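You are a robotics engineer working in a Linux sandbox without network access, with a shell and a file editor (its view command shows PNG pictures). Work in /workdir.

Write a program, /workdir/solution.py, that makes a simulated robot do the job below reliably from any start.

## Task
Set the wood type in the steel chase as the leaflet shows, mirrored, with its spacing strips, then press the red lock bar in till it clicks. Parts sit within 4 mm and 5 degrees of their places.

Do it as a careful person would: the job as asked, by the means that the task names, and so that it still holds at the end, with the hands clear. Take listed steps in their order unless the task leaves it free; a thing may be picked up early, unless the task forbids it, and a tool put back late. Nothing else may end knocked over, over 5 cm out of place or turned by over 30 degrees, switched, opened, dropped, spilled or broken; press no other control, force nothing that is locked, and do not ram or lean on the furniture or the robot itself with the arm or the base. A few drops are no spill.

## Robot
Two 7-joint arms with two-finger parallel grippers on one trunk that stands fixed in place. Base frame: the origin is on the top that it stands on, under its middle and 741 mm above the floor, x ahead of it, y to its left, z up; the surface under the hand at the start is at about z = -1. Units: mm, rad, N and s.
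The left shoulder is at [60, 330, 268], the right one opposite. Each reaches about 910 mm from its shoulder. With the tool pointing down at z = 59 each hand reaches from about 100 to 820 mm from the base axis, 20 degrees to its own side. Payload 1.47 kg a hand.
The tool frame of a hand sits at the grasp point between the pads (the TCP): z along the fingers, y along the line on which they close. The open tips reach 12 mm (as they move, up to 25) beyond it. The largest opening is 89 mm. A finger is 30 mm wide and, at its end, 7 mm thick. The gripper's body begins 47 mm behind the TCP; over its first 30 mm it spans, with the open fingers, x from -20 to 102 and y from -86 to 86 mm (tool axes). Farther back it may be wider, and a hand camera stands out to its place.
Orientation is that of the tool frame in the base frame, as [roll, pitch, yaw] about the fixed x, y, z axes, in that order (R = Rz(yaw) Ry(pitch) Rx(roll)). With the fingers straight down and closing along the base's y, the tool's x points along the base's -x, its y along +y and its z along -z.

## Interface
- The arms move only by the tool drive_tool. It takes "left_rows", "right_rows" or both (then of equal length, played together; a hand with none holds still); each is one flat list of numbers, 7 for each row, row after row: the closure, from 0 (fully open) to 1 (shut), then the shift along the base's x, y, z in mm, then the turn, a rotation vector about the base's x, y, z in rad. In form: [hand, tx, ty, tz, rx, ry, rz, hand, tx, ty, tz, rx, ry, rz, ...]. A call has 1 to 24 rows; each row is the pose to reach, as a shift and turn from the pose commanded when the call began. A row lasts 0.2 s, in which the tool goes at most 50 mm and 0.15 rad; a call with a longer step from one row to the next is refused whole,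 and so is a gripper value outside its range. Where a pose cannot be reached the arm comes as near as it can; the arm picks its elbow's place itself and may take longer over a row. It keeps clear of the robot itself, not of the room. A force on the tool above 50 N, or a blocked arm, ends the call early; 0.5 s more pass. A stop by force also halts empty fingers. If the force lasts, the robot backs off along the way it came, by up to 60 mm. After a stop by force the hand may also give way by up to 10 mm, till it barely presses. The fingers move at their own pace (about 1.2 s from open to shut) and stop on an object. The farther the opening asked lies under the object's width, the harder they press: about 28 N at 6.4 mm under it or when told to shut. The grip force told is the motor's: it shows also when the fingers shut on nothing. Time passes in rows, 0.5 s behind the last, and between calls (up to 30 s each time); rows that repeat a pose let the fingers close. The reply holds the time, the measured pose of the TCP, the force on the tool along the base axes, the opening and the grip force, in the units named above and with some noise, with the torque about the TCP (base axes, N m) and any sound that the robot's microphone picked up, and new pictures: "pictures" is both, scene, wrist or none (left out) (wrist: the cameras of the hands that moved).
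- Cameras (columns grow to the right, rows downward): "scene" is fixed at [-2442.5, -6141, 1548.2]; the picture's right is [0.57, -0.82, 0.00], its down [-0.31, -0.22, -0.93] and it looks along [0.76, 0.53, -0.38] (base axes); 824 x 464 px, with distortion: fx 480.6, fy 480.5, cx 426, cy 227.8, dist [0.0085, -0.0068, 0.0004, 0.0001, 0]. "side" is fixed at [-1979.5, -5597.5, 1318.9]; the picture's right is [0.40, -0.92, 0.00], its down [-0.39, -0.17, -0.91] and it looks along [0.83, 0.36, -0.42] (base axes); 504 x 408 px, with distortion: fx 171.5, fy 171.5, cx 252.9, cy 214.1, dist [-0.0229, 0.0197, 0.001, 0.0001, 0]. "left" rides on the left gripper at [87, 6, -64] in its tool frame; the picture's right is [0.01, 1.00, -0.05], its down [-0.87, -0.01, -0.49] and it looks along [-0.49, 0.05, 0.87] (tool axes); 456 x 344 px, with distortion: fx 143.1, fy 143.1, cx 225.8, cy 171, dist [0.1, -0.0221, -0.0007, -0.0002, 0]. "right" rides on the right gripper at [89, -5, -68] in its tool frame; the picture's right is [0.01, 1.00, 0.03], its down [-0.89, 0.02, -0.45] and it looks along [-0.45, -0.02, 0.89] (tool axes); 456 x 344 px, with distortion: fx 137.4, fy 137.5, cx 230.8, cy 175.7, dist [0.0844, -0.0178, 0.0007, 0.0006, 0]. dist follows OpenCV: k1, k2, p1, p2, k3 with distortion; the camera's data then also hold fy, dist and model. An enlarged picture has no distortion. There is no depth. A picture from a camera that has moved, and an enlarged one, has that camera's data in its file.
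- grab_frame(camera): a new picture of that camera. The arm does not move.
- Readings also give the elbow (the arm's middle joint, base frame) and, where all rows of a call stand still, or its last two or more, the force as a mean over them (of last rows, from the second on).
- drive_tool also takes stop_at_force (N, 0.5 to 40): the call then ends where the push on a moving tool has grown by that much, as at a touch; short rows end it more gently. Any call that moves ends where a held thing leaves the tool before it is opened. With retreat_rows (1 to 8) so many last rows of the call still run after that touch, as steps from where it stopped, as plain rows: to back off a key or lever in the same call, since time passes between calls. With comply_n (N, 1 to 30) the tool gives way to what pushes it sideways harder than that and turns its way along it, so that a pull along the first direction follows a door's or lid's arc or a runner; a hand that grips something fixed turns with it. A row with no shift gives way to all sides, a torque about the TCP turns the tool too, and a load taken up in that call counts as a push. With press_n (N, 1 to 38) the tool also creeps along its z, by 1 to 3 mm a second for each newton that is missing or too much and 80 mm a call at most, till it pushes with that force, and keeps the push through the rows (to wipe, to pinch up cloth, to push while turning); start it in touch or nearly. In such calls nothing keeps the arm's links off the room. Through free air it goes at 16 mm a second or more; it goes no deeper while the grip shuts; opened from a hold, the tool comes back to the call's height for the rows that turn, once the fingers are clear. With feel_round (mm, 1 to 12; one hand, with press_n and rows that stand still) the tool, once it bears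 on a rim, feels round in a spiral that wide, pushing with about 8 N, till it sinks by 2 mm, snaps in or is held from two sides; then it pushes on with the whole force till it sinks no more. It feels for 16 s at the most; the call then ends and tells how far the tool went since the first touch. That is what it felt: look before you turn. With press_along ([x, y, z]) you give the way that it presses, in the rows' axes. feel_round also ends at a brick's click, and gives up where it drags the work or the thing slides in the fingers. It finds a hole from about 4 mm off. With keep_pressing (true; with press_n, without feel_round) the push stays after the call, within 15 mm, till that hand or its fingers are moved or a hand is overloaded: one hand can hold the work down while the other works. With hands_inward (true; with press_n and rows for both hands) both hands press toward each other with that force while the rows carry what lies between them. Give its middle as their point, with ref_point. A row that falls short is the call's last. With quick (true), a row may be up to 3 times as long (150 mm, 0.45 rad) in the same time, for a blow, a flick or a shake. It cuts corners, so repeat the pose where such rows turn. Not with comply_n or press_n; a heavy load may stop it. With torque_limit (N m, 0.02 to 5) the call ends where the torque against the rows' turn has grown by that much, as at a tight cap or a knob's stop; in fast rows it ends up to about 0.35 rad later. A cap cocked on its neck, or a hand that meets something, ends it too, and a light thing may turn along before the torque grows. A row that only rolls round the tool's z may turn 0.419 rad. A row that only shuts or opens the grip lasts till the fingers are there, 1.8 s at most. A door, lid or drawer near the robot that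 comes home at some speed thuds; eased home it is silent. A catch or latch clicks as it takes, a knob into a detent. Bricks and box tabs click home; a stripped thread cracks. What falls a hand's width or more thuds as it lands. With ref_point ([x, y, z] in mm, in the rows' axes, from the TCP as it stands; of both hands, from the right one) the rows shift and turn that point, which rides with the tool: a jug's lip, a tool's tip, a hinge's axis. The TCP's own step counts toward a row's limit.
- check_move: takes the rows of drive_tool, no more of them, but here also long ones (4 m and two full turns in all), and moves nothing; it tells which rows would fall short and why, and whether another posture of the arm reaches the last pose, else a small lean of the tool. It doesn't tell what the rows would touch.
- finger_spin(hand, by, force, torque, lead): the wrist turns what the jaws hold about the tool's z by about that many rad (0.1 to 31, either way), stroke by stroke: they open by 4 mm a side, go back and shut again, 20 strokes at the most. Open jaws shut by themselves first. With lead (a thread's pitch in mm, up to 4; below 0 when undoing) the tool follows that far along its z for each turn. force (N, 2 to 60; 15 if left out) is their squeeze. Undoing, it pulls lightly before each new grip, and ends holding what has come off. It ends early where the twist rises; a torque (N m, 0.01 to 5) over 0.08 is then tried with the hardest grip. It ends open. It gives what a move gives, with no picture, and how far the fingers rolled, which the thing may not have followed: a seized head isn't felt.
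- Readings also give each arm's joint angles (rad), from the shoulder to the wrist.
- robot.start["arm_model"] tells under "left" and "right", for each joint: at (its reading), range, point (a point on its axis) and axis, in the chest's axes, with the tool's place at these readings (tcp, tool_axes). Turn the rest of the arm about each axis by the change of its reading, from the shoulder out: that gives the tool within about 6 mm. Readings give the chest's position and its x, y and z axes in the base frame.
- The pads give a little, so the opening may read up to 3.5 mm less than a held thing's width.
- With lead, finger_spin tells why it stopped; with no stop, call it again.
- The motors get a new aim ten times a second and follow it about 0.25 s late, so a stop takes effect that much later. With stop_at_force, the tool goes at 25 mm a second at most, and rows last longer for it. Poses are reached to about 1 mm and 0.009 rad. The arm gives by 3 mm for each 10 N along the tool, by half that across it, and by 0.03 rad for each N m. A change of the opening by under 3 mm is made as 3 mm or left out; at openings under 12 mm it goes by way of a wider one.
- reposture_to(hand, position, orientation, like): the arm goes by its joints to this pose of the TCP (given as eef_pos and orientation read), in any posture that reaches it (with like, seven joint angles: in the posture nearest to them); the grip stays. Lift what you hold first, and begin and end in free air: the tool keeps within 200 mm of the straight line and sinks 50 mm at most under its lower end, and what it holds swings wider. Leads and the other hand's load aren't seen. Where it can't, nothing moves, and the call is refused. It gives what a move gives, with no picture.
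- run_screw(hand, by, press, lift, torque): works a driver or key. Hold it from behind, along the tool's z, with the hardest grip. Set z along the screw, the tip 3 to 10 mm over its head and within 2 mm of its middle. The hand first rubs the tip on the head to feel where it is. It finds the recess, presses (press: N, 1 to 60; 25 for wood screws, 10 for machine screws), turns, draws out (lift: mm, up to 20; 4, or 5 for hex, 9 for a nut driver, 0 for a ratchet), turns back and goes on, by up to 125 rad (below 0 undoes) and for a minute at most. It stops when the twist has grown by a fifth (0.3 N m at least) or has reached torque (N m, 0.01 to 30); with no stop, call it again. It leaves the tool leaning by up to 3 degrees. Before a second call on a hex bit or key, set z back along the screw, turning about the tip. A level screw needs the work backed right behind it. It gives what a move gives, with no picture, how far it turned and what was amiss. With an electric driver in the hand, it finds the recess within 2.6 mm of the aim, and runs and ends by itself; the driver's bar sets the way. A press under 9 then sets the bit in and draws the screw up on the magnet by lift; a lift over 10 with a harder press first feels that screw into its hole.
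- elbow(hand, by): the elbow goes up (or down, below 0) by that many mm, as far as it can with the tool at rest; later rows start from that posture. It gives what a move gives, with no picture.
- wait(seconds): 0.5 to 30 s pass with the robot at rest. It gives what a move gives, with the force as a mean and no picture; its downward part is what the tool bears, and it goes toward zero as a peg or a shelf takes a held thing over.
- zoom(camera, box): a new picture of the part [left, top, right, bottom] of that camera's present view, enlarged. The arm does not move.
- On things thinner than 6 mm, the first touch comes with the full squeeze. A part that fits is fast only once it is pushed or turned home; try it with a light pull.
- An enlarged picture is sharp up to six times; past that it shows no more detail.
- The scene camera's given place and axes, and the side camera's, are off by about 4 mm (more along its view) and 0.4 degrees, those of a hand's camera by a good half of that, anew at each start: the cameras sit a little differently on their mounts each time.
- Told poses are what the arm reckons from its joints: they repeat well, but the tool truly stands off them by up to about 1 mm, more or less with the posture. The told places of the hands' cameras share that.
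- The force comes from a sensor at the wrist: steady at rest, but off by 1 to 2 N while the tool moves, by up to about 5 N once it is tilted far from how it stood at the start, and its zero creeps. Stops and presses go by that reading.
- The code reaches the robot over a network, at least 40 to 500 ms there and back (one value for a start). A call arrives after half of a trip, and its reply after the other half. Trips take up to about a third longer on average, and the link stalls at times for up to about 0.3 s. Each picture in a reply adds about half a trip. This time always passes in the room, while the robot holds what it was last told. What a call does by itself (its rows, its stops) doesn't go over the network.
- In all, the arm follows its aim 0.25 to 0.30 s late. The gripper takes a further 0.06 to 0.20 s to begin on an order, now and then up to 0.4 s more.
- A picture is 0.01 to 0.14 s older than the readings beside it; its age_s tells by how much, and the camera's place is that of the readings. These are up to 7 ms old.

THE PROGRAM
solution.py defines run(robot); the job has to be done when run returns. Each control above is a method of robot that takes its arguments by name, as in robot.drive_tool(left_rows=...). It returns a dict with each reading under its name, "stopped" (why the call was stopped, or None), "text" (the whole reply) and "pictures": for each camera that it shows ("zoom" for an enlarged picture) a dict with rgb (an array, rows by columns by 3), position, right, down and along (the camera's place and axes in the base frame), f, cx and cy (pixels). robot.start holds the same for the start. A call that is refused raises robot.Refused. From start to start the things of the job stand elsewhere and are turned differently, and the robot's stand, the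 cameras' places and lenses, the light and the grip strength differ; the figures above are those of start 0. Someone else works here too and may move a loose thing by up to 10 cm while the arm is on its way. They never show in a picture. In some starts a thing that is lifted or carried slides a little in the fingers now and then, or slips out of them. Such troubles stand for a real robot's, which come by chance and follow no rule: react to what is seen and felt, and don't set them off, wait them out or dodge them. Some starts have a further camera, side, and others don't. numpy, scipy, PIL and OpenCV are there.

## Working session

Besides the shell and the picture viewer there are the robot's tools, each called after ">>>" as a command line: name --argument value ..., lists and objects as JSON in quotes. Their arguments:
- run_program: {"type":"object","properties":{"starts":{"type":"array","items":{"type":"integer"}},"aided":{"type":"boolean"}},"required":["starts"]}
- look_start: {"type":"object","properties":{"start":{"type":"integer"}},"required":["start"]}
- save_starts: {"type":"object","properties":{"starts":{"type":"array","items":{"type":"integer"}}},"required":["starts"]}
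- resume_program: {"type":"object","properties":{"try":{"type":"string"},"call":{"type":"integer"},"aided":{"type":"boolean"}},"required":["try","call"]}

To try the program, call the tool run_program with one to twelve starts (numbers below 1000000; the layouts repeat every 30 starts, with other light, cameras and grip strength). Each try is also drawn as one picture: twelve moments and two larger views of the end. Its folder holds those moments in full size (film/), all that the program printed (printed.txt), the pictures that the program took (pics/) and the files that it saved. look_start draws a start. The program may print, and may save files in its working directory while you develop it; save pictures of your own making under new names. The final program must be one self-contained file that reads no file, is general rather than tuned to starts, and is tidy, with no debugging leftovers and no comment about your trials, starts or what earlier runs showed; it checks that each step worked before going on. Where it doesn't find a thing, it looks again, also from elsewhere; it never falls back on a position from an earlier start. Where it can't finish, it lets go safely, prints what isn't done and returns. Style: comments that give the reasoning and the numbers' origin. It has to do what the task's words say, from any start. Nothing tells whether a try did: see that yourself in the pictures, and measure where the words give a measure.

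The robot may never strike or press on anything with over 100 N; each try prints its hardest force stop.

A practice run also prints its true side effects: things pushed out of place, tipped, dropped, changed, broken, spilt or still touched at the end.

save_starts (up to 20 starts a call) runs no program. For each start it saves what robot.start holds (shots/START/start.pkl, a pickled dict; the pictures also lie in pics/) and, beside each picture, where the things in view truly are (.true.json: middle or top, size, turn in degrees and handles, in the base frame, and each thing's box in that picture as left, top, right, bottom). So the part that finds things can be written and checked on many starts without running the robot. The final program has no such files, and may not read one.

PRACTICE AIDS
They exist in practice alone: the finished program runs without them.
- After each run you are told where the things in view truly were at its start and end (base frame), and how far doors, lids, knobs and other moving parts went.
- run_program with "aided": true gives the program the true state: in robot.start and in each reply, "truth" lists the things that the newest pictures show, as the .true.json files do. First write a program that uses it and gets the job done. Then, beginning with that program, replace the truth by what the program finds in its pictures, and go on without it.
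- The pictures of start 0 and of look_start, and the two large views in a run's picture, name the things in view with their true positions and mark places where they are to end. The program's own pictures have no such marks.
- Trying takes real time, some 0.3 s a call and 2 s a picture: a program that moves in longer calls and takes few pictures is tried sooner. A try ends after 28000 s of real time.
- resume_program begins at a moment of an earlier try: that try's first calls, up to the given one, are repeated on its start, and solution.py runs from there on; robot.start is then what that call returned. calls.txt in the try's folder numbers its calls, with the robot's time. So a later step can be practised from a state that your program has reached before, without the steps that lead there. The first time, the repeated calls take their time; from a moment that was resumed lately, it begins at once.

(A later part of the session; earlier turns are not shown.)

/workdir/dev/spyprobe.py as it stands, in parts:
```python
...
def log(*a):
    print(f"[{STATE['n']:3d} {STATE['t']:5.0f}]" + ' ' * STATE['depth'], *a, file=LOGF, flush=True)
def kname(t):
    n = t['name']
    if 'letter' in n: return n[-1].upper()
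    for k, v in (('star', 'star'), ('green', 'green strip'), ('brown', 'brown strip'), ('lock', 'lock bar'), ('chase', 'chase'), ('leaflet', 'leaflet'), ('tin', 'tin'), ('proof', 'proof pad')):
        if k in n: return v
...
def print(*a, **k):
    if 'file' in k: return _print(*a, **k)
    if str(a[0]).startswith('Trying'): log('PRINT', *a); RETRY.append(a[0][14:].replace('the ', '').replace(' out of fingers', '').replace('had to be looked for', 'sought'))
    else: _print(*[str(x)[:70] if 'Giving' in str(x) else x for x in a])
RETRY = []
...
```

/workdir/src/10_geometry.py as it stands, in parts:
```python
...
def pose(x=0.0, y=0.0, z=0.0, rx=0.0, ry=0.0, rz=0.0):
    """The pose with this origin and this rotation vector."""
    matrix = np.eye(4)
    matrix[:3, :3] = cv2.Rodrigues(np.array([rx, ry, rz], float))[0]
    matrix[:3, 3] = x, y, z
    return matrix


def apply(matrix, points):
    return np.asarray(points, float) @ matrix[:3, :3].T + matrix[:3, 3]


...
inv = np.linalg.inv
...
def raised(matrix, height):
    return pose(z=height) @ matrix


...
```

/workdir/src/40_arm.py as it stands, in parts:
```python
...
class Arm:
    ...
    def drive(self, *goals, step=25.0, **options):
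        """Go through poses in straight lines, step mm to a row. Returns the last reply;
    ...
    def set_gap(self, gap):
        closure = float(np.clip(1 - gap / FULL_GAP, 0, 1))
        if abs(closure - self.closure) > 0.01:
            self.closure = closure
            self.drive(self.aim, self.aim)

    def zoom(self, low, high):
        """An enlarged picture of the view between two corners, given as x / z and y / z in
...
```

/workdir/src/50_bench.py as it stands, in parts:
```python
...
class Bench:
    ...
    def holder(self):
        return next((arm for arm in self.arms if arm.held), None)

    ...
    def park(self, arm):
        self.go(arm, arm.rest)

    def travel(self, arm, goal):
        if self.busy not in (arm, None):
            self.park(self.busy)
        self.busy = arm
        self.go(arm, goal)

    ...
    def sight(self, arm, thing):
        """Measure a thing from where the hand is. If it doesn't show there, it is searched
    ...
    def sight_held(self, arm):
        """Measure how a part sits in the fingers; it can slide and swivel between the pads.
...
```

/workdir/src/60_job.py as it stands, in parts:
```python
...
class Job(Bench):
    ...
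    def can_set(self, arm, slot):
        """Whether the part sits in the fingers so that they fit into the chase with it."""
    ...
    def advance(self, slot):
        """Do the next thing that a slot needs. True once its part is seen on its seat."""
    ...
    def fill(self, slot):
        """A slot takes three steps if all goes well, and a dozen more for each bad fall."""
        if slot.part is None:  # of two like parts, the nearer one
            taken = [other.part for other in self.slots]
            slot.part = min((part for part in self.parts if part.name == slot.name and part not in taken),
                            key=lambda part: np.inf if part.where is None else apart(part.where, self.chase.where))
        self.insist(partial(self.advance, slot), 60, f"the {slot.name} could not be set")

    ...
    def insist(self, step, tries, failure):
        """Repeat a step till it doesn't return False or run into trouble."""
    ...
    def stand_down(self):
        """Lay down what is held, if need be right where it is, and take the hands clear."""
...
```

```bash
cd /workdir; W=175 dev/lg 040_start172 | grep -v PRINT | head -70
```

```text
[0 0] search lock bar 
[0 0] inspect lock bar 
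[9 1277] recognised; missing ['lock bar']
[9 1277] inspected lock bar False NONE lean 0.32 score 0.43 ev -31 seen 0.59 err [-49.78 -46.77 -118.77] 167.4deg tilt 29
[9 1277] survey
[9 1277] park right
[34 1307] park left
[59 1333] recognised; missing ['lock bar']
[59 1333] inspect lock bar 
[68 1346] recognised; missing ['lock bar']
[68 1346] inspected lock bar False NONE lean 2.61 score 0.32 ev -71 seen 0.56 err [-59.78 -37.67 -99.16] 65.4deg tilt 28
[68 1346] inspect lock bar 
[77 1359] recognised; missing ['lock bar']
[77 1359] inspected lock bar False NONE lean 1.01 score 0.56 ev 31 seen 0.73 err [55.26 -116.56 -111.59] 161.8deg tilt 28
[77 1359] inspect lock bar 
[86 1372] recognised; missing ['lock bar']
[86 1372] inspected lock bar False NONE lean 1.84 score 0.47 ev -9 seen 0.56 err [52.31 -112.01 -113.78] -94.5deg tilt 28
[86 1372] inspect lock bar 
[95 1384] recognised; missing ['lock bar']
[95 1384] inspected lock bar False NONE lean 2.37 score 0.43 ev -19 seen 0.51 err [-22.18 -66.3 -118.5 ] -21.4deg tilt 28
[95 1384] inspect lock bar 
[104 1398] recognised; missing []
[104 1398] inspected lock bar False [170.05 -205.71 4.4 ] [0. 0. 1687.] lean 0.05 score 0.70 ev 84 seen 0.51 err [-87.71 -2.7 -120.22] 128.6deg tilt 28
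[104 1398] inspect lock bar 
[113 1410] recognised; missing ['lock bar']
[113 1410] inspected lock bar False NONE lean 0.12 score 0.38 ev -56 seen 0.73 err [-48.37 -39.45 -107.79] 169.2deg tilt 28
[113 1410] survey 
[113 1410] park right
[138 1440] park left
[162 1470] . repos r 0 [196.1 -63.2 345.3] F [-1.3 0.4 0.3] gap 3.2 stopped: the held thing left the tool heard: thud
[162 1470] recognised; missing ['lock bar']
[162 1470] inspect lock bar 
[171 1482] recognised; missing []
[171 1482] inspected lock bar False [169.96 13.88 -2.04] [-1. -36. -424.] lean 0.04 score 0.86 ev 72 seen 0.44 err [-1.41 1.96 -1.55] -1.3deg tilt 0
[171 1482] inspect lock bar 
[180 1496] recognised; missing []
[180 1496] inspected lock bar True [171.16 12.56 0.04] [0. 0. -408.] lean 0.00 score 0.92 ev 299 seen 0.79 err [0.17 0.56 0.25] -0.4deg tilt 0
[180 1496] pick lock bar
[180 1496] grip left tilt 0.0 width 12 gap 20 [0 -4 15]
[181 1501] . drive l 2 [-363.7 681. 345. ] F [0.4 -0.3 0.1] gap 20.2 
[181 1501] park right
[190 1520] sight l lock bar [171.45 12.65 0.34] [-0. -1. -408.] score 0.82 weak 0.50 seen 0.69 err [0.44 0.65 0.84] -0.4deg tilt 0 
[191 1525] . drive l 19 [169.6 9.2 40.4] F [0.4 -0.2 -0.1] gap 20.2 
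[192 1527] . drive l 2 [169.6 9.3 40.3] F [0.8 -0.3 -0.3] gap 11.9 
[193 1527] held lock bar tips [0.25 -4.05 15.44] axis [-0.46 -0.42] yaw 2 score 0.91 weak 0.79 seen 0.43 err [-0.02 0.1 0.44] -0.5deg tilt 0
[194 1529] . drive l 5 [170.2 9.4 82.3] F [0.3 0. -1.3] gap 11.9 
[194 1529] set_in left lock bar
[197 1532] sight l chase [232.42 -188.02 0.39] [-3. 4. -1457.] score 0.94 weak 0.94 seen 0.80 err [1.45 -0.02 0.39] -0.5deg tilt 0 
[198 1532] held lock bar tips [-0.05 -4.36 15.35] axis [4.07 -0.45] yaw 3 score 0.97 weak 0.91 seen 0.39 err [0.54 0.76 0.17] -0.2deg tilt 3
[199 1539] . drive l 24 [168. -205.4 49. ] F [0.4 -0.4 -1.1] gap 11.9 
[200 1540] . drive l 1 [167.6 -205.5 47.6] F [0. -0.7 -1.2] gap 11.9 
[201 1541] . drive l 2 [167.9 -205.7 47.7] F [0.5 -0.1 0.3] gap 16.6 
[202 1543] . drive l 5 [168.1 -205. 89.8] F [0.6 -0.3 0.1] gap 16.6 
[203 1543] sight l chase [232.05 -188.05 0.4 ] [-3. 4. -1456.] score 0.95 weak 0.95 seen 0.83 err [1.09 -0.05 0.4 ] -0.4deg tilt 0 
[204 1543] sight l lock bar [171.1 -205.36 4.91] [1. 1. -1458.] score 0.90 weak 0.82 seen 0.69 err [0.11 0.63 -0.59] -0.5deg tilt 0 MISFIT [0.22 -1.55 0.23 -0.08 0.26]
[204 1543] lock
[205 1545] . drive l 2 [168.1 -205.1 89.6] F [0.5 -0.2 0.1] gap 0.0 
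[207 1546] sight l chase [232.24 -187.99 0.22] [-3. 2. -1458.] score 0.93 weak 0.91 seen 0.84 err [1.26 0.02 0.22] -0.5deg tilt 0 
[208 1550] . drive l 16 [167.4 -206.1 55.5] F [0.5 -0.1 0.1] gap 0.0 
[209 1555] . drive l 19 [167.6 -206.2 50.4] F [0.6 -0.2 1. ] gap 0.0 stopped in row 17: the force
[210 1558] . drive l 15 [167.1 -206.5 49.1] F [-4. 20.1 38.8] gap 0.0 heard: snap
[211 1561] . drive l 8 [168. -204.5 84.3] F [0.3 -0.2 0.2] gap 0.0 
[211 1561] stand_down
[211 1561] park left
```

```bash
cd /workdir/dev; cat > bardrop.py <<'E'
def probe(J, robot, seed, count, index=-1):
    rng = np.random.default_rng(seed); slot = J.slots[index]
    if slot.part is None: slot.part = next(p for p in J.parts if p.name == slot.name)
    for a in J.arms:
        if a is not J.busy: J.park(a)
    for k in range(count):
        slot.offset = None; slot.catches = slot.pushes = 0
        J.remedy = lambda s: J.pick
        def get():
            if J.holder() and J.can_set(J.holder(), slot): return True
            J.advance(slot); return False
        def drop():
            J.insist(get, 30, 'get'); arm = J.holder()
            at = pose(rng.uniform(-3, 3) * rng.choice([0.3, 3]), rng.choice([-1, 1]) * rng.uniform(4, 13)) @ slot.seat @ pose(rz=rng.normal() * 0.02)
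            J.travel(arm, J.chase.where @ raised(at, 42) @ inv(arm.hold)); J.sight(arm, J.chase); J.sight_held(arm)
            arm.drive(J.chase.where @ raised(at, rng.uniform(28, 60)) @ inv(arm.hold))
            arm.held = None; slot.part.where = None; arm.set_gap(arm.gap + 6)
        J.insist(drop, 10, 'drop'); del J.remedy
        RETRY.clear(); n = STATE['n']; log('DROPPED', k)
        J.busy.zoom((-.5, -.5), (.5, .2)); t = next((t for t in TRUTH['now'] if kname(t) == slot.name), None)
        try: J.fill(slot)
        finally: print(k, n, STATE['n'] - n, t and (np.round(apply(inv(J.chase.where @ slot.seat), t['centre'])), t['tilt']), *[f'{k}x{len(list(g))}'.replace('x1', '').replace('lock bar', 'L') for k, g in itertools.groupby(RETRY)][:8])
    J.insist(J.lock, 6, "x"); J.stand_down()
E
for r in 037_start172 037_start62 037_start110 037_start21; do n=$(grep REVIEWED ../runs/$r/log.txt | tail -1 | awk -F'[][ ]+' '{print $2}'); echo $r $n $(awk -v n=$n '{k=substr($0,2,4)+0; if (k<=n && /REFUSED/) c++} END{print n-c}' ../runs/$r/log.txt) $(grep -c "PRINT.*slipped" ../runs/$r/log.txt); done; ls ../runs/037_start22/*.pkl; grep -c REFUSED ../runs/037_start22/log.txt
```

```text
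037_start172 642 630 2
037_start62 481 481 0
037_start110 560 542 0
037_start21 574 550 0
../runs/037_start22/round619.pkl
../runs/037_start22/start.pkl
12
```

```bash
cd /workdir; ls; ls dev; wc -l src/*.py; cat dev/build.sh; cat dev/bardrop.py; cat dev/mkprobe.py
```

```text
dev
pics
runs
shots
solution.py
src
start0
view
bardrop.py
base.py
build.sh
cases.py
chk.py
collect.py
collect2.py
data.py
drops.py
e1.py
e2.py
e3.py
ease.py
edge.py
final_candidate.py
hard0.pkl
hard1.pkl
held_data.py
held_eval.py
held_replay.py
k0.py
kin.py
lg
lib0.py
m1.py
m2.py
maps.pkl
mis.py
mkprobe.py
mont.py
par
plot.py
probe.py
show.py
spy.py
spydrops.py
spyease.py
spyedge.py
spyprobe.py
stats.py
stitch.py
sub.py
t10.py
t11.py
t12.py
t13.py
t14.py
t15.py
t16.py
t17.py
t18.py
t19.py
t20.py
t21.py
t22.py
t23.py
t24.py
t25.py
t26.py
t27.py
t28.py
t29.py
t3.py
t30.py
t31.py
t32.py
t32b.py
t33.py
t34.py
t35.py
t36.py
t37.py
t38.py
t39.py
t4.py
t40.py
t41.py
t42.py
t43.py
t44.py
t5.py
t50.py
t51.py
t52.py
t53.py
t54.py
t55.py
t56.py
t57.py
t6.py
t7.py
t8.py
t9.py
touch.py
trace.py
trace2.py
    12 src/00_header.py
   110 src/10_geometry.py
   227 src/20_things.py
   312 src/30_vision.py
   255 src/40_arm.py
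   452 src/50_bench.py
   543 src/60_job.py
  1911 total
#!/bin/bash
# build.sh [extra files...] : concatenates src/*.py and extras into solution.py
cd /workdir && cat src/*.py "$@" > solution.py && python -m py_compile solution.py && rm -rf __pycache__ && wc -l solution.py
def probe(J, robot, seed, count, index=-1):
    rng = np.random.default_rng(seed); slot = J.slots[index]
    if slot.part is None: slot.part = next(p for p in J.parts if p.name == slot.name)
    for a in J.arms:
        if a is not J.busy: J.park(a)
    for k in range(count):
        slot.offset = None; slot.catches = slot.pushes = 0
        J.remedy = lambda s: J.pick
        def get():
            if J.holder() and J.can_set(J.holder(), slot): return True
            J.advance(slot); return False
        def drop():
            J.insist(get, 30, 'get'); arm = J.holder()
            at = pose(rng.uniform(-3, 3) * rng.choice([0.3, 3]), rng.choice([-1, 1]) * rng.uniform(4, 13)) @ slot.seat @ pose(rz=rng.normal() * 0.02)
            J.travel(arm, J.chase.where @ raised(at, 42) @ inv(arm.hold)); J.sight(arm, J.chase); J.sight_held(arm)
            arm.drive(J.chase.where @ raised(at, rng.uniform(28, 60)) @ inv(arm.hold))
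            arm.held = None; slot.part.where = None; arm.set_gap(arm.gap + 6)
        J.insist(drop, 10, 'drop'); del J.remedy
        RETRY.clear(); n = STATE['n']; log('DROPPED', k)
        J.busy.zoom((-.5, -.5), (.5, .2)); t = next((t for t in TRUTH['now'] if kname(t) == slot.name), None)
        try: J.fill(slot)
        finally: print(k, n, STATE['n'] - n, t and (np.round(apply(inv(J.chase.where @ slot.seat), t['centre'])), t['tilt']), *[f'{k}x{len(list(g))}'.replace('x1', '').replace('lock bar', 'L') for k, g in itertools.groupby(RETRY)][:8])
    J.insist(J.lock, 6, "x"); J.stand_down()
# mkprobe.py RUN N 'body' : a solution that restores the job's state at look_round N and runs body
from base import *
import base64,zlib
run,n,body=sys.argv[1],int(sys.argv[2]),sys.argv[3]
d=pickle.load(open(f'/workdir/runs/{run}/round{n}.pkl','rb')); st=pickle.load(open(f'/workdir/runs/{run}/start.pkl','rb'))
st={k:v for k,v in st.items() if k not in('truth','text')}; d.pop('truth')
for p in st['pictures'].values(): p['rgb']=p['rgb']*0
cal={}
for l in open(f'/workdir/runs/{run}/log.txt'):
    b=l[11:].split()
    if b and b[0]=='CAL': v=nums(l[11:]); cal[b[1]]=(v[0],pose(*v[1:4],*np.array(v[4:7])/1000))
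blob=base64.b85encode(zlib.compress(pickle.dumps((st,d,cal)))).decode()
open('/workdir/dev/spyprobe.py','w').write(open('/workdir/dev/spy.py').read()+f'''
import base64, zlib
BLOB = {blob!r}
def run(robot):
    st, d, cal = pickle.loads(zlib.decompress(base64.b85decode(BLOB)))
    now = robot.start; r = Spy(robot); r.start = st
    J = Job(r)
    for t, w in zip(J.things, d['wheres']): t.where = w
    for x, (i, o) in zip(J.slots, d['slots']): x.part = None if i is None else J.things[i]; x.offset = o
    now = robot.wait(seconds=0.5)
    for a in J.arms: a.read(now); a.aim = a.tool; a.table, a.mount_error = cal[a.name]; a.calibrated = True; a.closure = float(np.clip(1 - a.gap / 89, 0, 1))
    J.busy = J.arms[d['arm'] == 'right']
    try:
        {body}
    except Exception: print(traceback.format_exc()[-600:])
    print(RETRY)
''')
```

```bash
cd /workdir; cat src/00_header.py src/10_geometry.py src/20_things.py src/40_arm.py
```

```text
"""Set wood type in a chase as the leaflet shows, and press the lock bar in.

The hand cameras survey the table, and the known outlines of the things are fitted to
enlarged pictures. Each camera's mount is first checked against the chase, and the table's
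height is felt on the chase's bed. One arm works at a time while the other waits aside.

The parts go in in the leaflet's order. Each is measured before it is taken, again in the
fingers, and once more in the chase. The next step is always chosen from what was just seen
and felt: take the part, lay it aside for a better grip, set it, push it home, or search for
it. So a part that was moved or has slipped is dealt with like any other. The whole forme is
checked before the lock bar goes in, and the job counts as done once the click is heard.
"""

import itertools
from contextlib import suppress
from functools import partial

import cv2
import numpy as np
from scipy.sparse.csgraph import dijkstra
from scipy.spatial.transform import Rotation


class Trouble(Exception):
    """A step did not work; the caller looks again and tries anew."""


class Blocked(Trouble):
    """An arm could not make a move."""


class GiveUp(Exception):
    """The job cannot be finished."""


# --------------------------------------------------------------------------------------
# Poses are 4 x 4 matrices; lengths are in mm, angles in rad.
# --------------------------------------------------------------------------------------

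def pose(x=0.0, y=0.0, z=0.0, rx=0.0, ry=0.0, rz=0.0):
    """The pose with this origin and this rotation vector."""
    matrix = np.eye(4)
    matrix[:3, :3] = cv2.Rodrigues(np.array([rx, ry, rz], float))[0]
    matrix[:3, 3] = x, y, z
    return matrix


def apply(matrix, points):
    return np.asarray(points, float) @ matrix[:3, :3].T + matrix[:3, 3]


def rotvec(matrix):
    return Rotation.from_matrix(matrix[..., :3, :3]).as_rotvec()


def yaw_of(matrix):
    return np.arctan2(matrix[1, 0], matrix[0, 0])


def lean_of(matrix):
    """The angle between a pose's z axis and straight up."""
    return np.arccos(np.clip(matrix[2, 2], -1, 1))


def apart(a, b):
    """The level distance between two poses."""
    return np.hypot(*(a[:2, 3] - b[:2, 3]))


def angle_between(a, b):
    return norm(rotvec(inv(a) @ b))


def wrap(angle):
    return (angle + np.pi) % (2 * np.pi) - np.pi


inv = np.linalg.inv
norm = np.linalg.norm
RANDOM = np.random.default_rng(0)
UP = np.array([0.0, 0.0, 1.0])
DOWN = pose(rx=np.pi)  # the tool with its fingers down and its camera toward +x
CUBE = np.array(list(itertools.product((-1, 1), repeat=3)))
WAYS_UP = [pose(0, 0, 0, *turn) for turn in Rotation.create_group("O").as_rotvec()]  # the 24 turns of a cube


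def raised(matrix, height):
    return pose(z=height) @ matrix


def box(frame, low, high, rounding=0.0):
    """A solid between two corners given in frame, as (pose of its middle, half sizes,
    radius of its upright edges)."""
    low, high = np.array(low, float), np.array(high, float)
    return frame @ pose(*(low + high) / 2), np.abs(high - low) / 2, rounding


def drum(frame, radius, height):
    return box(frame, (-radius, -radius, -10), (radius, radius, height), radius)


def box_distance(points, solid):
    """The distance of points from a box; below zero inside it."""
    frame, half, rounding = solid
    x, y, z = np.moveaxis(np.abs(apply(inv(frame), points)) - half + [rounding, rounding, 0], -1, 0)

    def corner(a, b):
        return np.hypot(np.maximum(a, 0), np.maximum(b, 0)) + np.minimum(np.maximum(a, b), 0)

    return corner(corner(x, y) - rounding, z)


def hidden(eye, points, solids):
    """Which points have one of the boxes between them and the eye."""
    result = np.zeros(len(points), bool)
    for frame, half, _ in solids:
        start = apply(inv(frame), eye)
        ray = apply(inv(frame), points) - start + 1e-9
        a, b = (-half - start) / ray, (half - start) / ray
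        enter, leave = np.minimum(a, b).max(1), np.maximum(a, b).min(1)
        result |= (enter < leave) & (leave > 0) & (enter < 1 - 2.0 / norm(ray, axis=1))
    return result


# --------------------------------------------------------------------------------------
# The things. Sizes and outlines were measured in enlarged pictures. A thing's frame has
# its origin in the middle of its foot, with x to the right and y up as the leaflet's
# view "from above" shows it.
# --------------------------------------------------------------------------------------

# Weights of red, green and blue that are high inside an outline. The coloured ones add
# up to zero, so that shadows on the grey table make no edges. GREY is lighter or darker.
# BLACK is weak, or the grain in bright red paint would pass for its edges.
WOOD, NAVY, GREEN, RED = (1, 0, -1), (-1, 0, 1), (-1, 1, 0), (1, -1, 0)
BLACK, WHITE, SHEET, GREY = (-0.25, 0, 0), (0.3, 0.4, 0.3), (0, 0.3, 0.7), (1 / 3,) * 3

# The corners of the mirrored letter faces, as x y pairs; a hole follows after a bar.
FACES = {
    "A": (40, "-4.3 18.5 -17.3 -18.5 -10.1 -18.5 -6.8 -9 6.7 -9 10 -18.5 17.2 -18.5 4.2 18.5"
              "| 0 12 5 -3.3 -5 -3.3"),
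    "C": (28, "0 18.4 -5.5 17.1 -9.2 13.3 -11 8.6 -7 6.7 -4.5 10.9 -.5 12.6 3.6 10.8 6.2 4.5 6.2 -4.5 3.6 -10.8 "
              "-.5 -12.6 -4.5 -10.9 -7 -6.1 -11 -8.3 -9.2 -13.3 -5.5 -17.1 0 -18.4 5.2 -16.8 9.2 -11.8 "
              "11.2 -4 11.2 4 9.2 11.8 5.2 16.8"),
    "E": (24, "-8.8 18.5 -8.8 12.4 4.5 12.4 4.5 3 -7.8 3 -7.8 -2.8 4.5 -2.8 4.5 -12.4 -9.4 -12.4 -9.4 -18.5 "
              "9.4 -18.5 9.4 18.5"),
    "K": (34, "-13.2 18.5 -.4 2.8 -14.3 -18.5 -6.9 -18.5 4.2 -1.6 8.1 -5.8 8.1 -18.5 14.4 -18.5 14.4 18.5 "
              "8.1 18.5 8.1 2 -6 18.5"),
    "R": (32, "-2.5 18.5 -7.3 17 -10.8 13 -11.9 8 -10.6 1.5 -5.9 -3.2 -13.4 -18.5 -6.8 -18.5 .2 -4.4 7.4 -4.4 "
              "7.4 -18.5 13.4 -18.5 13.4 18.5 | 7.4 12.5 7.4 1.4 -1.8 1.4 -4.8 3.4 -5.9 7 -4.8 10.7 -1.6 12.5"),
    "T": (26, "-10.5 18.5 -10.5 12.4 -2.5 12.4 -2.5 -18.5 2.5 -18.5 2.5 12.4 10.5 12.4 10.5 18.5"),
    "U": (30, "-12.5 18.5 -12.5 -6 -11 -12 -7.2 -16.4 -2.5 -18.4 2.5 -18.4 7.2 -16.4 11 -12 12.5 -6 12.5 18.5 "
              "6.5 18.5 6.4 -6 4.6 -10.6 1.7 -12.4 -1.7 -12.4 -4.6 -10.6 -6.4 -6 -6.5 18.5"),
    "W": (44, "-19.3 18.5 -11.9 -18.5 -5.1 -18.5 0 8.5 5.1 -18.5 11.9 -18.5 19.3 18.5 13.4 18.5 8.4 -9.5 "
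              "3.1 18.5 -3.1 18.5 -8.4 -9.5 -13.4 18.5"),
    "Y": (36, "-15.2 18.5 -3.5 -3.4 -3.5 -18.5 3.5 -18.5 3.5 -3.4 15.2 18.5 8.3 18.5 0 3 -8.3 18.5"),
}


def rectangle(x0, y0, x1, y1):
    return np.array([(x0, y0), (x1, y0), (x1, y1), (x0, y1)], float)


def ring(count, radius):
    angles = np.arange(count) * 2 * np.pi / count
    return np.c_[np.cos(angles), np.sin(angles)] * radius


# An outline is a list of points on edges. Each edge parts two faces, of which the first
# looks outward. Feature numbers tell the sides of a body from what is on top of it (0),
# and lowest is the sine of the flattest view from above in which the edge shows.
OUTLINE = np.dtype([("point", float, 3), ("along", float, 3), ("faces", float, (2, 3)),
                    ("tint", float, 3), ("feature", int), ("lowest", float)])
SIDES = (1, 2, 3, 4)


def shape(corners, foot, top, tint, features=(0,), lowest=(0.3, 0.3)):
    """The outline of a raised or painted shape that lies to the left of its sides."""
    corners = np.pad(np.array(corners, float), ((0, 0), (0, 3 - len(corners[0]))))
    rows = []
    for a, b, feature in zip(corners, np.roll(corners, -1, 0), itertools.cycle(features)):
        length = norm(b - a)
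        along = (b - a) / length
        for point in np.linspace(a, b, 2 + max(1, round(min(length / 2, 8 + length / 8))))[1:-1]:
            rows += [(point + z * UP, along, (np.cross(along, UP), side * UP), tint, feature, sine)
                     for z, side, sine in zip((top, foot), (1, -1), lowest)]
    return np.array(rows, OUTLINE)


def body(width, depth, height, tint):
    """The outline of a block, with its upright edges."""
    corners = rectangle(-width / 2, -depth / 2, width / 2, depth / 2)
    uprights = [((x, y, z), UP, ((np.sign(x), 0, 0), (0, np.sign(y), 0)), tint, 5, -1)
                for x, y in corners for z in np.arange(4, height - 1, 2.5)]
    return np.r_[shape(corners, 0, height, tint, SIDES, (-1, -1)), np.array(uprights, OUTLINE)]


def chamfered(outline, width, height):
    """The outline of a block whose long lower edges are cut off."""
    cut = (outline["point"][:, 2] == 0) & (outline["along"][:, 0] != 0)
    upper, lower, outward = outline[cut], outline[cut], outline["faces"][cut, 0]
    upper["point"] += height * UP
    lower["point"] -= width * outward
    upper["faces"][:, 1] = lower["faces"][:, 0] = (height * outward - width * UP) / np.hypot(width, height)
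    outline[cut] = upper
    return np.r_[outline, lower]


def moved(outline, where):
    outline = outline.copy()
    outline["point"] = apply(where, outline["point"])
    for field in ("along", "faces"):
        outline[field] = outline[field] @ where[:3, :3].T
    return outline


def silhouette(outline, eye):
    """The part of an outline that shows from an eye, given in the same frame: the edges
    with just one face toward it, unless they are seen too much from their end or side."""
    view = eye - outline["point"]
    view /= norm(view, axis=1, keepdims=True)
    facing = np.einsum("nij,nj->ni", outline["faces"], view) > 0
    steep = (np.cross(outline["faces"][:, 0], outline["along"]) * view).sum(1) > outline["lowest"]
    return outline[(facing[:, 0] != facing[:, 1]) & (np.abs((outline["along"] * view).sum(1)) < 0.9) & steep]


class Kind:
    """A sort of thing. It looks the same after a turn by period. It is searched for by its
    key, the level top edges of its first shape, which is about twice grain wide."""

    def __init__(self, name, size, period, grain, first, *others):
        self.name, self.size, self.period, self.grain = name, np.array(size, float), period, grain
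        self.first, self.outline = first, np.concatenate([first, *others])
        self.key = first[(first["faces"][:, 1, 2] > 0) & (first["point"][:, 2] == first["point"][0, 2])]
        self.key_middle = pose(*self.key["point"][:, :2].mean(0), first["point"][:2, 2].mean())
        self.middle = pose(z=size[2] / 2)

    def stands(self):
        """The faces that it can lie on, foot first: a frame in the middle of each, with z
        up, and the size along that frame's axes. Long parts don't stand on end."""
        size = self.size - [0, 0, 9 * (self.name == "lock bar")]  # less the handle
        for x, y in [(0, 0), (1, 0), (-1, 0), (2, 0)] + [(0, 1), (0, -1)] * (self.name in TYPE):
            turn = pose(0, 0, size[2] / 2, x * np.pi / 2, y * np.pi / 2)
            turned = np.abs(size @ turn[:3, :3]).round()
            yield turn @ pose(z=-turned[2] / 2), turned

    def stand_for(self, where):
        """The one of its stands that faces down most in this pose."""
        return min(self.stands(), key=lambda face: lean_of(where @ face[0]))


def make_kinds():
    # Type is 42 deep, with a body 21 high and a face that stands 2 higher.
    for name, (width, face) in FACES.items():
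        face = np.concatenate([shape(np.array(text.split(), float).reshape(-1, 2), 21, 23, NAVY)
                               for text in face.split("|")])
        yield Kind(name, (width, 42, 23), 2 * np.pi, 2, face, body(width, 42, 21, WOOD))
    star = ring(16, np.tile([[1], [0.46]], (8, 1))) * [13.5, 17.5]
    yield Kind("star", (32, 42, 23), np.pi, 2, shape(star, 21, 23, RED), body(32, 42, 21, GREY))
    yield Kind("green strip", (149, 20, 12), np.pi, 7, body(149, 20, 12, GREEN))
    yield Kind("brown strip", (158, 20, 12), np.pi, 7, body(158, 20, 12, WOOD))
    # Only the lock bar's rounded handle, off its middle, tells which way round it lies.
    yield Kind("lock bar", (158, 24, 21), 2 * np.pi, 7, chamfered(body(158, 24, 12, RED), 1.7, 3.4),
               shape(rectangle(-19.5, -9.5, 19.5, 1.5), 12, 20, BLACK, lowest=(-0.5, 0)))
    # The dark steel has faint edges; the red band on the bed and the red label are sharp.
    yield Kind("chase", (212, 182, 16), 2 * np.pi, 5,
               shape(rectangle(-66, -71.5, 86, -53.5), 4.2, 4.2, RED, SIDES),
               shape(rectangle(-15.2, -87.7, 35.2, -77.3), 16.2, 16.2, RED))
    # What stands about: an A3 sheet that leans back, tins with a white disc, a pad of paper.
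    sheet = [(-210, -96, 0), (210, -96, 0), (210, 56, 265), (-210, 56, 265)]
    yield Kind("leaflet", (420, 193, 265), 2 * np.pi, 7, shape(sheet, 0, 0, SHEET, SIDES, (-1, -1)))
    yield Kind("tin", (82, 82, 60), 0.1, 4, shape(ring(24, 32.3), 60, 60, WHITE))
    yield Kind("proof pad", (210, 148, 12), np.pi, 7, body(210, 148, 12, WHITE))


KINDS = {kind.name: kind for kind in make_kinds()}
TYPE = [*FACES, "star"]
SPARES, BYSTANDERS = ["A", "T"], ["leaflet", "tin", "tin", "proof pad"]
BED, RIM = 4.0, 16.0  # the heights of the chase's bed and walls; it is 180 x 150 inside


class Thing:
    """Something on the table. where is None for as long as it has to be looked for."""

    def __init__(self, name):
        self.name, self.kind = name, KINDS[name]
        self.where = None
        self.trust = 0  # how many more single views may fail to show it where a search found it

    def is_trusted(self):
        self.trust -= 1
        return self.trust >= 0

    def is_really(self, other, where):
        """Whether what passes for this thing at a pose must be another one, whose place is known."""
        if self.name in BYSTANDERS:
            return any(all(np.abs(inv(a) @ b)[:2, 3] < kind.size[:2] / 2)
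                       for kind, a, b in ((self.kind, where, other.where), (other.kind, other.where, where)))
        return (apart(where @ self.kind.key_middle, other.where @ other.kind.key_middle) < 19
                and not (self.name in TYPE and other.name == "chase"))

    def corners(self, margin=0.0):
        half = self.kind.size / 2
        return CUBE * (half + [margin, margin, 0]) + [0, 0, half[2]]

    def solids(self):
        x, y, z = self.kind.size / [2, 2, 1]
        if self.name == "chase":
            return [box(self.where, (-x, -y, 0), (x, y, BED)),
                    *(box(self.where, (s * 90, -y, 0), (s * x, y, RIM)) for s in (-1, 1)),
                    *(box(self.where, (-x, s * 75, 0), (x, s * y, RIM)) for s in (-1, 1))]
        if self.name == "leaflet":  # the foot, and the sheet with the struts behind it
            return [box(self.where, (-x, -y, 0), (x, y, 4)),
                    box(self.where @ pose(y=-y, rx=-0.52), (-x, 0, 0), (x, 70, 306))]
        if self.name == "lock bar":
            return [box(self.where, (-x, -y, 0), (x, y, 12)), box(self.where, (-20, -10, 0), (20, 2, z))]
        if self.name in TYPE:  # the body; the thin face hides next to nothing
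            z -= 2
        return [box(self.where, (-x, -y, 0), (x, y, z), x if self.name == "tin" else 0)]
< truncated lines 319-327 >
...parts pushed to its left and top walls. That leaves
    2 mm of play at the end of each row and behind the lock bar."""

    def __init__(self, name, x, y, turn=0.0, free=(False, True)):
        self.name, self.seat = name, pose(x, y, BED, rz=turn)
        self.free = np.array(free)  # whether the bed is still bare to its right, and below it
        self.part = None  # the part that is meant for it
        self.offset = None  # its pose, seen from the seat, once it is set
        self.catches = self.pushes = 0  # how often the part has caught, and was pushed home


def leaflet_steps():
    """The slots in the leaflet's order: CURRY and WEEK with a star, read from the right.
    Their places follow from the parts' sizes, counted from the walls at x = -90 and y = 75."""
    yield Slot("green strip", -80, 0, np.pi / 2, free=(True, False))
    for top, row in ((75, "Y R R U C"), (13, "star K E E W")):
        yield Slot("brown strip", 10, top - 10)
        left = -70
        for name in row.split():
            width = KINDS[name].size[0]
            yield Slot(name, left + width / 2, top - 41, free=(name != row[-1], True))
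            left += width
    yield Slot("lock bar", 10, -61)


# --------------------------------------------------------------------------------------
# The arms
# --------------------------------------------------------------------------------------

# From robot.start["arm_model"] with all readings turned back to zero: the joints turn
# about z, y, z, y, z, y, z, and these are the steps from each joint to the next.
LINKS = np.array([[0, 0, 0], [0, 0, 0], [52.5, 0, 293], [-77.5, 0, 342.5], [0, 0, 0],
                  [-76, 0, 97], [0, 0, 149.8]])
JOINT_MARGIN = np.array([0.3, 0.3, 0.3, 0.04, 0.3, 0.3, 0.13])  # at a limit the elbow drops
JOINT_COMFORT = np.array([0.4, 0.2, 0.4, 0.15, 0.4, 0.15, 0.5])  # to spare for corrections
LEVERS = np.array([600, 500, 300, 400, 200, 250, 100])  # about how far the hand goes for a radian
ALOFT = 345.0  # the tool's height at which the fingers clear the leaflet (265 high)
# From the robot's description: the largest opening, half a finger's width, and the mm that
# the arm gives along the tool for each N.
FULL_GAP, PAD_HALF, GIVE = 89.0, 15.0, 0.3
# Steps per row of 0.2 s. A stop comes 0.3 s late, so speed sets how hard a touch is. The
# force reads up to 2 N off in motion, so no stop is set below 3 N.
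DESCENT = 2.4  # where nothing should be in the way
FEELING = 0.5  # where a touch is expected


def tip_reach(gap):
    """How far the fingertips stand beyond the TCP: they swing on 55 mm links, from
    12 mm when open to 25 mm."""
    return np.sqrt(55.0 ** 2 - (gap / 2 - 9.0) ** 2) - 30.0


def hand_boxes(tool, gap):
    """Pads, finger backs, knuckles and body (measured with the other hand's camera)."""
    tip, y = tip_reach(gap), gap / 2
    solids = [box(tool, (-27, -52, -160), (27, 52, -42))]
    for s in (-1, 1):
        solids += [box(tool, (-16, s * (y - 0.5), tip - 42), (16, s * (y + 7), tip + 1)),
                   box(tool, (-10, s * y, tip - 42), (10, s * (y + 13), tip - 6)),
                   box(tool, (-15, s * (y - 8), -50), (15, s * (y + 25), tip - 38)),
                   box(tool, (-9, s * y, -70), (9, s * (y + 48), tip - 50))]
    return solids


def hand_balls(gap):
    """The same with camera and wrist, as balls (x, y, z, radius) in the tool frame, for keeping it clear."""
    tip, y = tip_reach(gap), gap / 2
    balls = [(91, 0, -87, 24), (55, 0, -115, 15), (-42, 0, -96, 22), (-42, 0, -117, 22),
             (0, 0, -165, 40), (0, 0, -210, 40), (0, 0, -255, 42)]
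    for s in (-1, 1):
        balls += [(0, s * 25, -72, 32), (0, s * 14, -120, 38), (0, s * (y + 34), tip - 74, 15),
                  (0, s * (y + 20), tip - 58, 12), (0, s * (y + 7), tip - 44, 12)]
        balls += [(x, s * (y + 3), tip - z, 3.2) for x in (-12, -4, 4, 12) for z in (3.2, 18, 34)]
        balls += [(x, s * (y + 9), tip - z, 3.2) for x in (-6, 6) for z in (10, 22)]
    return np.array(balls, float)


class Arm:
    """One arm: its readings, kinematics, camera and plain moves."""

    def __init__(self, robot, name):
        self.robot, self.name = robot, name
        start = robot.start
        model = start["arm_model"][name]
        self.shoulder = np.add(model["point"][0], start["chest position"])
        self.side = np.sign(self.shoulder[1])
        self.sense = np.ones(7)  # one arm counts its z joints the other way round
        self.sense[::2] = np.sign(model["axis"][0][2])
        self.low = np.array(model["range"])[:, 0] + JOINT_MARGIN
        self.high = np.array(model["range"])[:, 1] - JOINT_MARGIN
        self.low[[3, 5]] = 0.7, 0.2  # the elbow is straight at 0.4 rad and the wrist at 0
        self.held = None  # the part in the fingers
        self.hold = None  # its pose in the tool frame
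        self.clicked = False  # whether a catch was heard while this arm worked
        self.mishaps = []  # tool poses that were refused or met something
        self.trail = []  # the stations by which the hand has come
        # It waits stretched out to the rear: a folded arm's elbow would be in the other's way.
        self.rest = self.from_polar(self.side * 2.45, 550, ALOFT, self.side * np.pi / 2)
        self.rest_joints = self.solve(self.rest)[0][0]
        self.read(start)
        self.aim = self.tool  # the commanded pose, from which drive_tool's rows count
        self.closure = 0.0
        self.lens = start["pictures"][name]
        self.mount = inv(self.tool) @ camera_pose(self.lens)
        self.mount_error, self.calibrated = np.eye(4), False
        self.table = 0.0  # the table's height as this arm reckons it

    def read(self, reply):
        """Take in a reply. Fingers that close to the opening asked have lost their part."""
        self.tool = pose(*reply[self.name + "_eef_pos"])
        self.tool[:3, :3] = Rotation.from_euler("xyz", reply[self.name + "_orientation"]).as_matrix()
        self.joints = np.array(reply[self.name + "_joint angles"]) * self.sense
        self.gap = reply[self.name + "_finger_gap"]
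        self.force = np.array(reply[self.name + "_ft_force"])
        self.clicked |= any(sound in str(reply.get("heard")) for sound in ("snap", "click"))
        if self.held and (self.gap < FULL_GAP * (1 - self.closure) + 3 or "left the tool" in str(reply["stopped"])):
            part, self.held, self.aim = self.held, None, self.tool
            part.where = None
            raise Trouble(f"the {part.name} slipped out of the fingers")
        return reply

    # Kinematics, for many postures at once.

    def chain(self, joints):
        """The tool poses, and the origins and axes of the seven links."""
        turn, origin = np.eye(3), np.tile(self.shoulder, (len(joints), 1))
        origins, turns = [], []
        for i, link in enumerate(LINKS):
            turn = turn @ Rotation.from_rotvec(joints[:, [i]] * np.eye(3)[2 - i % 2]).as_matrix()
            origins.append(origin)
            turns.append(turn)
            origin = origin + turn @ link
        tools = np.tile(np.eye(4), (len(joints), 1, 1))
        tools[:, :3, :3], tools[:, :3, 3] = turn * [-1, -1, 1], origin
        return tools, origins, turns

    def solve(self, tools):
        """Elbow-up postures for tool poses, and which of the poses they reach."""
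        tools = np.array(tools).reshape(-1, 4, 4)
        wrist = tools[:, :3, 3] - tools[:, :3, 2] * LINKS[5:, 2].sum() - self.shoulder
        joints = np.tile([0, 0.1, 0, 2.2, 0, 0.85, 0], (len(tools), 1))
        joints[:, 0] = np.arctan2(wrist[:, 1], wrist[:, 0])
        joints[:, 6] = wrap(joints[:, 0] - np.arctan2(tools[:, 1, 0], tools[:, 0, 0]))
        free = np.array([1, 1, 0, 1, 1, 1, 1])  # the third joint at zero keeps the elbow up
        for _ in range(16):
            now, origins, turns = self.chain(joints)
            miss = np.hstack([(tools - now)[:, :3, 3] / 300, rotvec(tools @ inv(now))])
            if np.abs(miss).max() < 1e-4:
                break
            axes = [turns[i][:, :, 2 - i % 2] for i in range(7)]
            jacobian = free * np.stack([np.hstack([np.cross(a, now[:, :3, 3] - o) / 300, a])
                                        for a, o in zip(axes, origins)], 2)
            across = jacobian.transpose(0, 2, 1)
            step = (across @ np.linalg.solve(jacobian @ across + 1e-5 * np.eye(6), miss[..., None]))[..., 0]
            joints += step / np.maximum(1, np.abs(step).max(1, keepdims=True) / 0.4)
        joints[:, 6] = wrap(joints[:, 6])
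        return joints, (np.abs(miss).max(1) < 1e-3) & (self.ease(joints) > 0)

    def ease(self, joints):
        """How far postures are from the nearest joint limit, as a share of what is comfortable."""
        return (np.minimum(joints - self.low, self.high - joints) / JOINT_COMFORT).min(1)

    def balls(self, joints, in_hand):
        """The arm in these postures, with balls that ride on the tool, as centres and radii.
        The first five are the shoulder and upper arm, the next five the forearm, sized from pictures."""
        tools, origins, turns = self.chain(joints)
        links = [(0, 0, 0, 0, 55), (0, 0, -80, 0, 52), (1, 0, -80, 70, 48), (1, 0, -40, 140, 55),
                 (2, 10, 0, 210, 55), (3, 0, 0, 0, 85), (3, -50, 0, 90, 80), (3, -77, 0, 180, 50),
                 (3, -77, 0, 260, 60), (4, 0, 0, 0, 65)]
        centres = np.stack([origins[i] + turns[i] @ at for i, *at, _ in links], 1)
        riders = in_hand[:, :3] @ tools[:, :3, :3].transpose(0, 2, 1) + tools[:, None, :3, 3]
        return np.hstack([centres, riders]), np.r_[[link[-1] for link in links], in_hand[:, 3]]

    def hand_and_load(self):
        """The balls that ride on the tool now."""
        if not self.held:
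            return hand_balls(self.gap)
        load = self.held.balls()
        return np.vstack([hand_balls(self.gap), np.c_[apply(self.hold, load[:, :3]), load[:, 3]]])

    def polar(self, tool):
        """A pose as (bearing, radius, height, spin, lean about two axes) round the shoulder.
        Straight lines in these numbers go round the arm's own foot and never take the
        last joint through its stop."""
        x, y = tool[:2, 3] - self.shoulder[:2]
        bearing = np.arctan2(y, x)
        local = pose(rz=-bearing) @ tool
        axis = np.cross([0, 0, -1], local[:3, 2])
        lean = axis / (norm(axis) + 1e-12) * lean_of(local @ DOWN)
        spin = yaw_of(pose(0, 0, 0, *-lean) @ local)
        last_joint = self.solve(tool)[0][0, 6]
        spin = wrap(spin + last_joint) - last_joint
        return np.array([bearing, np.hypot(x, y), tool[2, 3], spin, lean[0], lean[1]])

    def from_polar(self, bearing, radius, height, spin=0.0, lean_x=0.0, lean_y=0.0):
        return (pose(*self.shoulder[:2], rz=bearing) @ pose(radius, 0, height, lean_x, lean_y)
                @ pose(rz=spin) @ DOWN)

    def stations(self, corners):
        """Poses along straight lines between polar poses, so close together that a move by
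        the joints from one to the next keeps near those lines."""
        tools = []
        for a, b in zip(corners, corners[1:]):
            change = np.abs(b - a) / [1.1, 170, 200, 7, 0.5, 0.5]
            count = int(np.ceil(change.max() - 0.02))
            tools += [self.from_polar(*(a + (b - a) * (i + 1) / count)) for i in range(count)]
        return [*tools[:-1], self.from_polar(*corners[-1])]

    # Moves.

    def drive(self, *goals, step=25.0, **options):
        """Go through poses in straight lines, step mm to a row. Returns the last reply;
        after a stop the remaining rows are left out."""
        tools, last = [], self.aim
        for goal in goals:
            shift, turn = goal[:3, 3] - last[:3, 3], rotvec(goal @ inv(last))
            count = int(max(norm(shift) / step, norm(turn) / min(0.14, step / 80))) + 1
            for share in np.arange(1, count + 1) / count:
                tools.append(pose(0, 0, 0, *turn * share) @ last)
                tools[-1][:3, 3] = last[:3, 3] + shift * share
            last = goal
        while tools:
            rows = []
            for tool in tools[:24]:
                turn = rotvec(tool @ inv(self.aim))
                if norm(turn) > 2.9:  # a rotation vector flips over at half a turn
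                    break
                rows.append([self.closure, *(tool[:3, 3] - self.aim[:3, 3]), *turn])
            reply = self.read(self.robot.drive_tool(**{self.name + "_rows": np.ravel(rows).tolist()}, **options))
            self.aim, tools = tools[len(rows) - 1], tools[len(rows):]
            miss = inv(self.aim) @ self.tool
            if reply["stopped"]:
                self.aim = self.tool
                break
            if "press_n" in options:
                self.aim = raised(self.tool, -GIVE * self.force[2])
            elif norm(miss[:3, 3]) > 8 + GIVE * norm(self.force) or norm(rotvec(miss)) > 0.05:
                self.mishaps += [self.aim] * 4
                self.aim = self.tool
                raise Blocked(f"the {self.name} arm fell short of a pose")
        return reply

    def reposture(self, tool):
        """Go by the joints to a pose, in the elbow-up posture; long rows let the elbow drift."""
        joints = self.solve(tool)[0][0]
        reply = self.read(self.robot.reposture_to(
            hand=self.name, position=tool[:3, 3].tolist(), like=(joints * self.sense).tolist(),
            orientation=Rotation.from_matrix(tool[:3, :3]).as_euler("xyz").tolist()))
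        self.aim = self.tool if reply["stopped"] else tool
        if reply["stopped"]:
            raise Blocked(f"the {self.name} arm was stopped: {reply['stopped']}")

    def set_gap(self, gap):
        closure = float(np.clip(1 - gap / FULL_GAP, 0, 1))
        if abs(closure - self.closure) > 0.01:
            self.closure = closure
            self.drive(self.aim, self.aim)

    def zoom(self, low, high):
        """An enlarged picture of the view between two corners, given as x / z and y / z in
        the camera's axes."""
        lens = self.lens
        height, width = lens["rgb"].shape[:2]
        corners = np.clip([low, high], -1.7, 1.7)
        square = np.minimum((corners ** 2).sum(1, keepdims=True), 3)
        corners = corners * (1 + lens["dist"][0] * square + lens["dist"][1] * square ** 2)
        corners = corners * lens["f"] + [lens["cx"], lens["cy"]]
        size = np.array([width, height])
        half = np.clip((corners[1] - corners[0]) / 2, size / 12, size / 2)  # sharp up to six times
        middle = np.clip(corners.mean(0), half, size - half)
        reply = self.robot.zoom(camera=self.name, box=np.r_[middle - half, middle + half].tolist())
        return reply["pictures"]["zoom"]

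    def look_at(self, points):
        """An enlarged picture that holds these points."""
        seen = apply(inv(self.tool @ self.mount), points)
        seen = seen[:, :2] / np.maximum(seen[:, 2:], 10)
        return Picture([self.zoom(seen.min(0), seen.max(0))], self)
```

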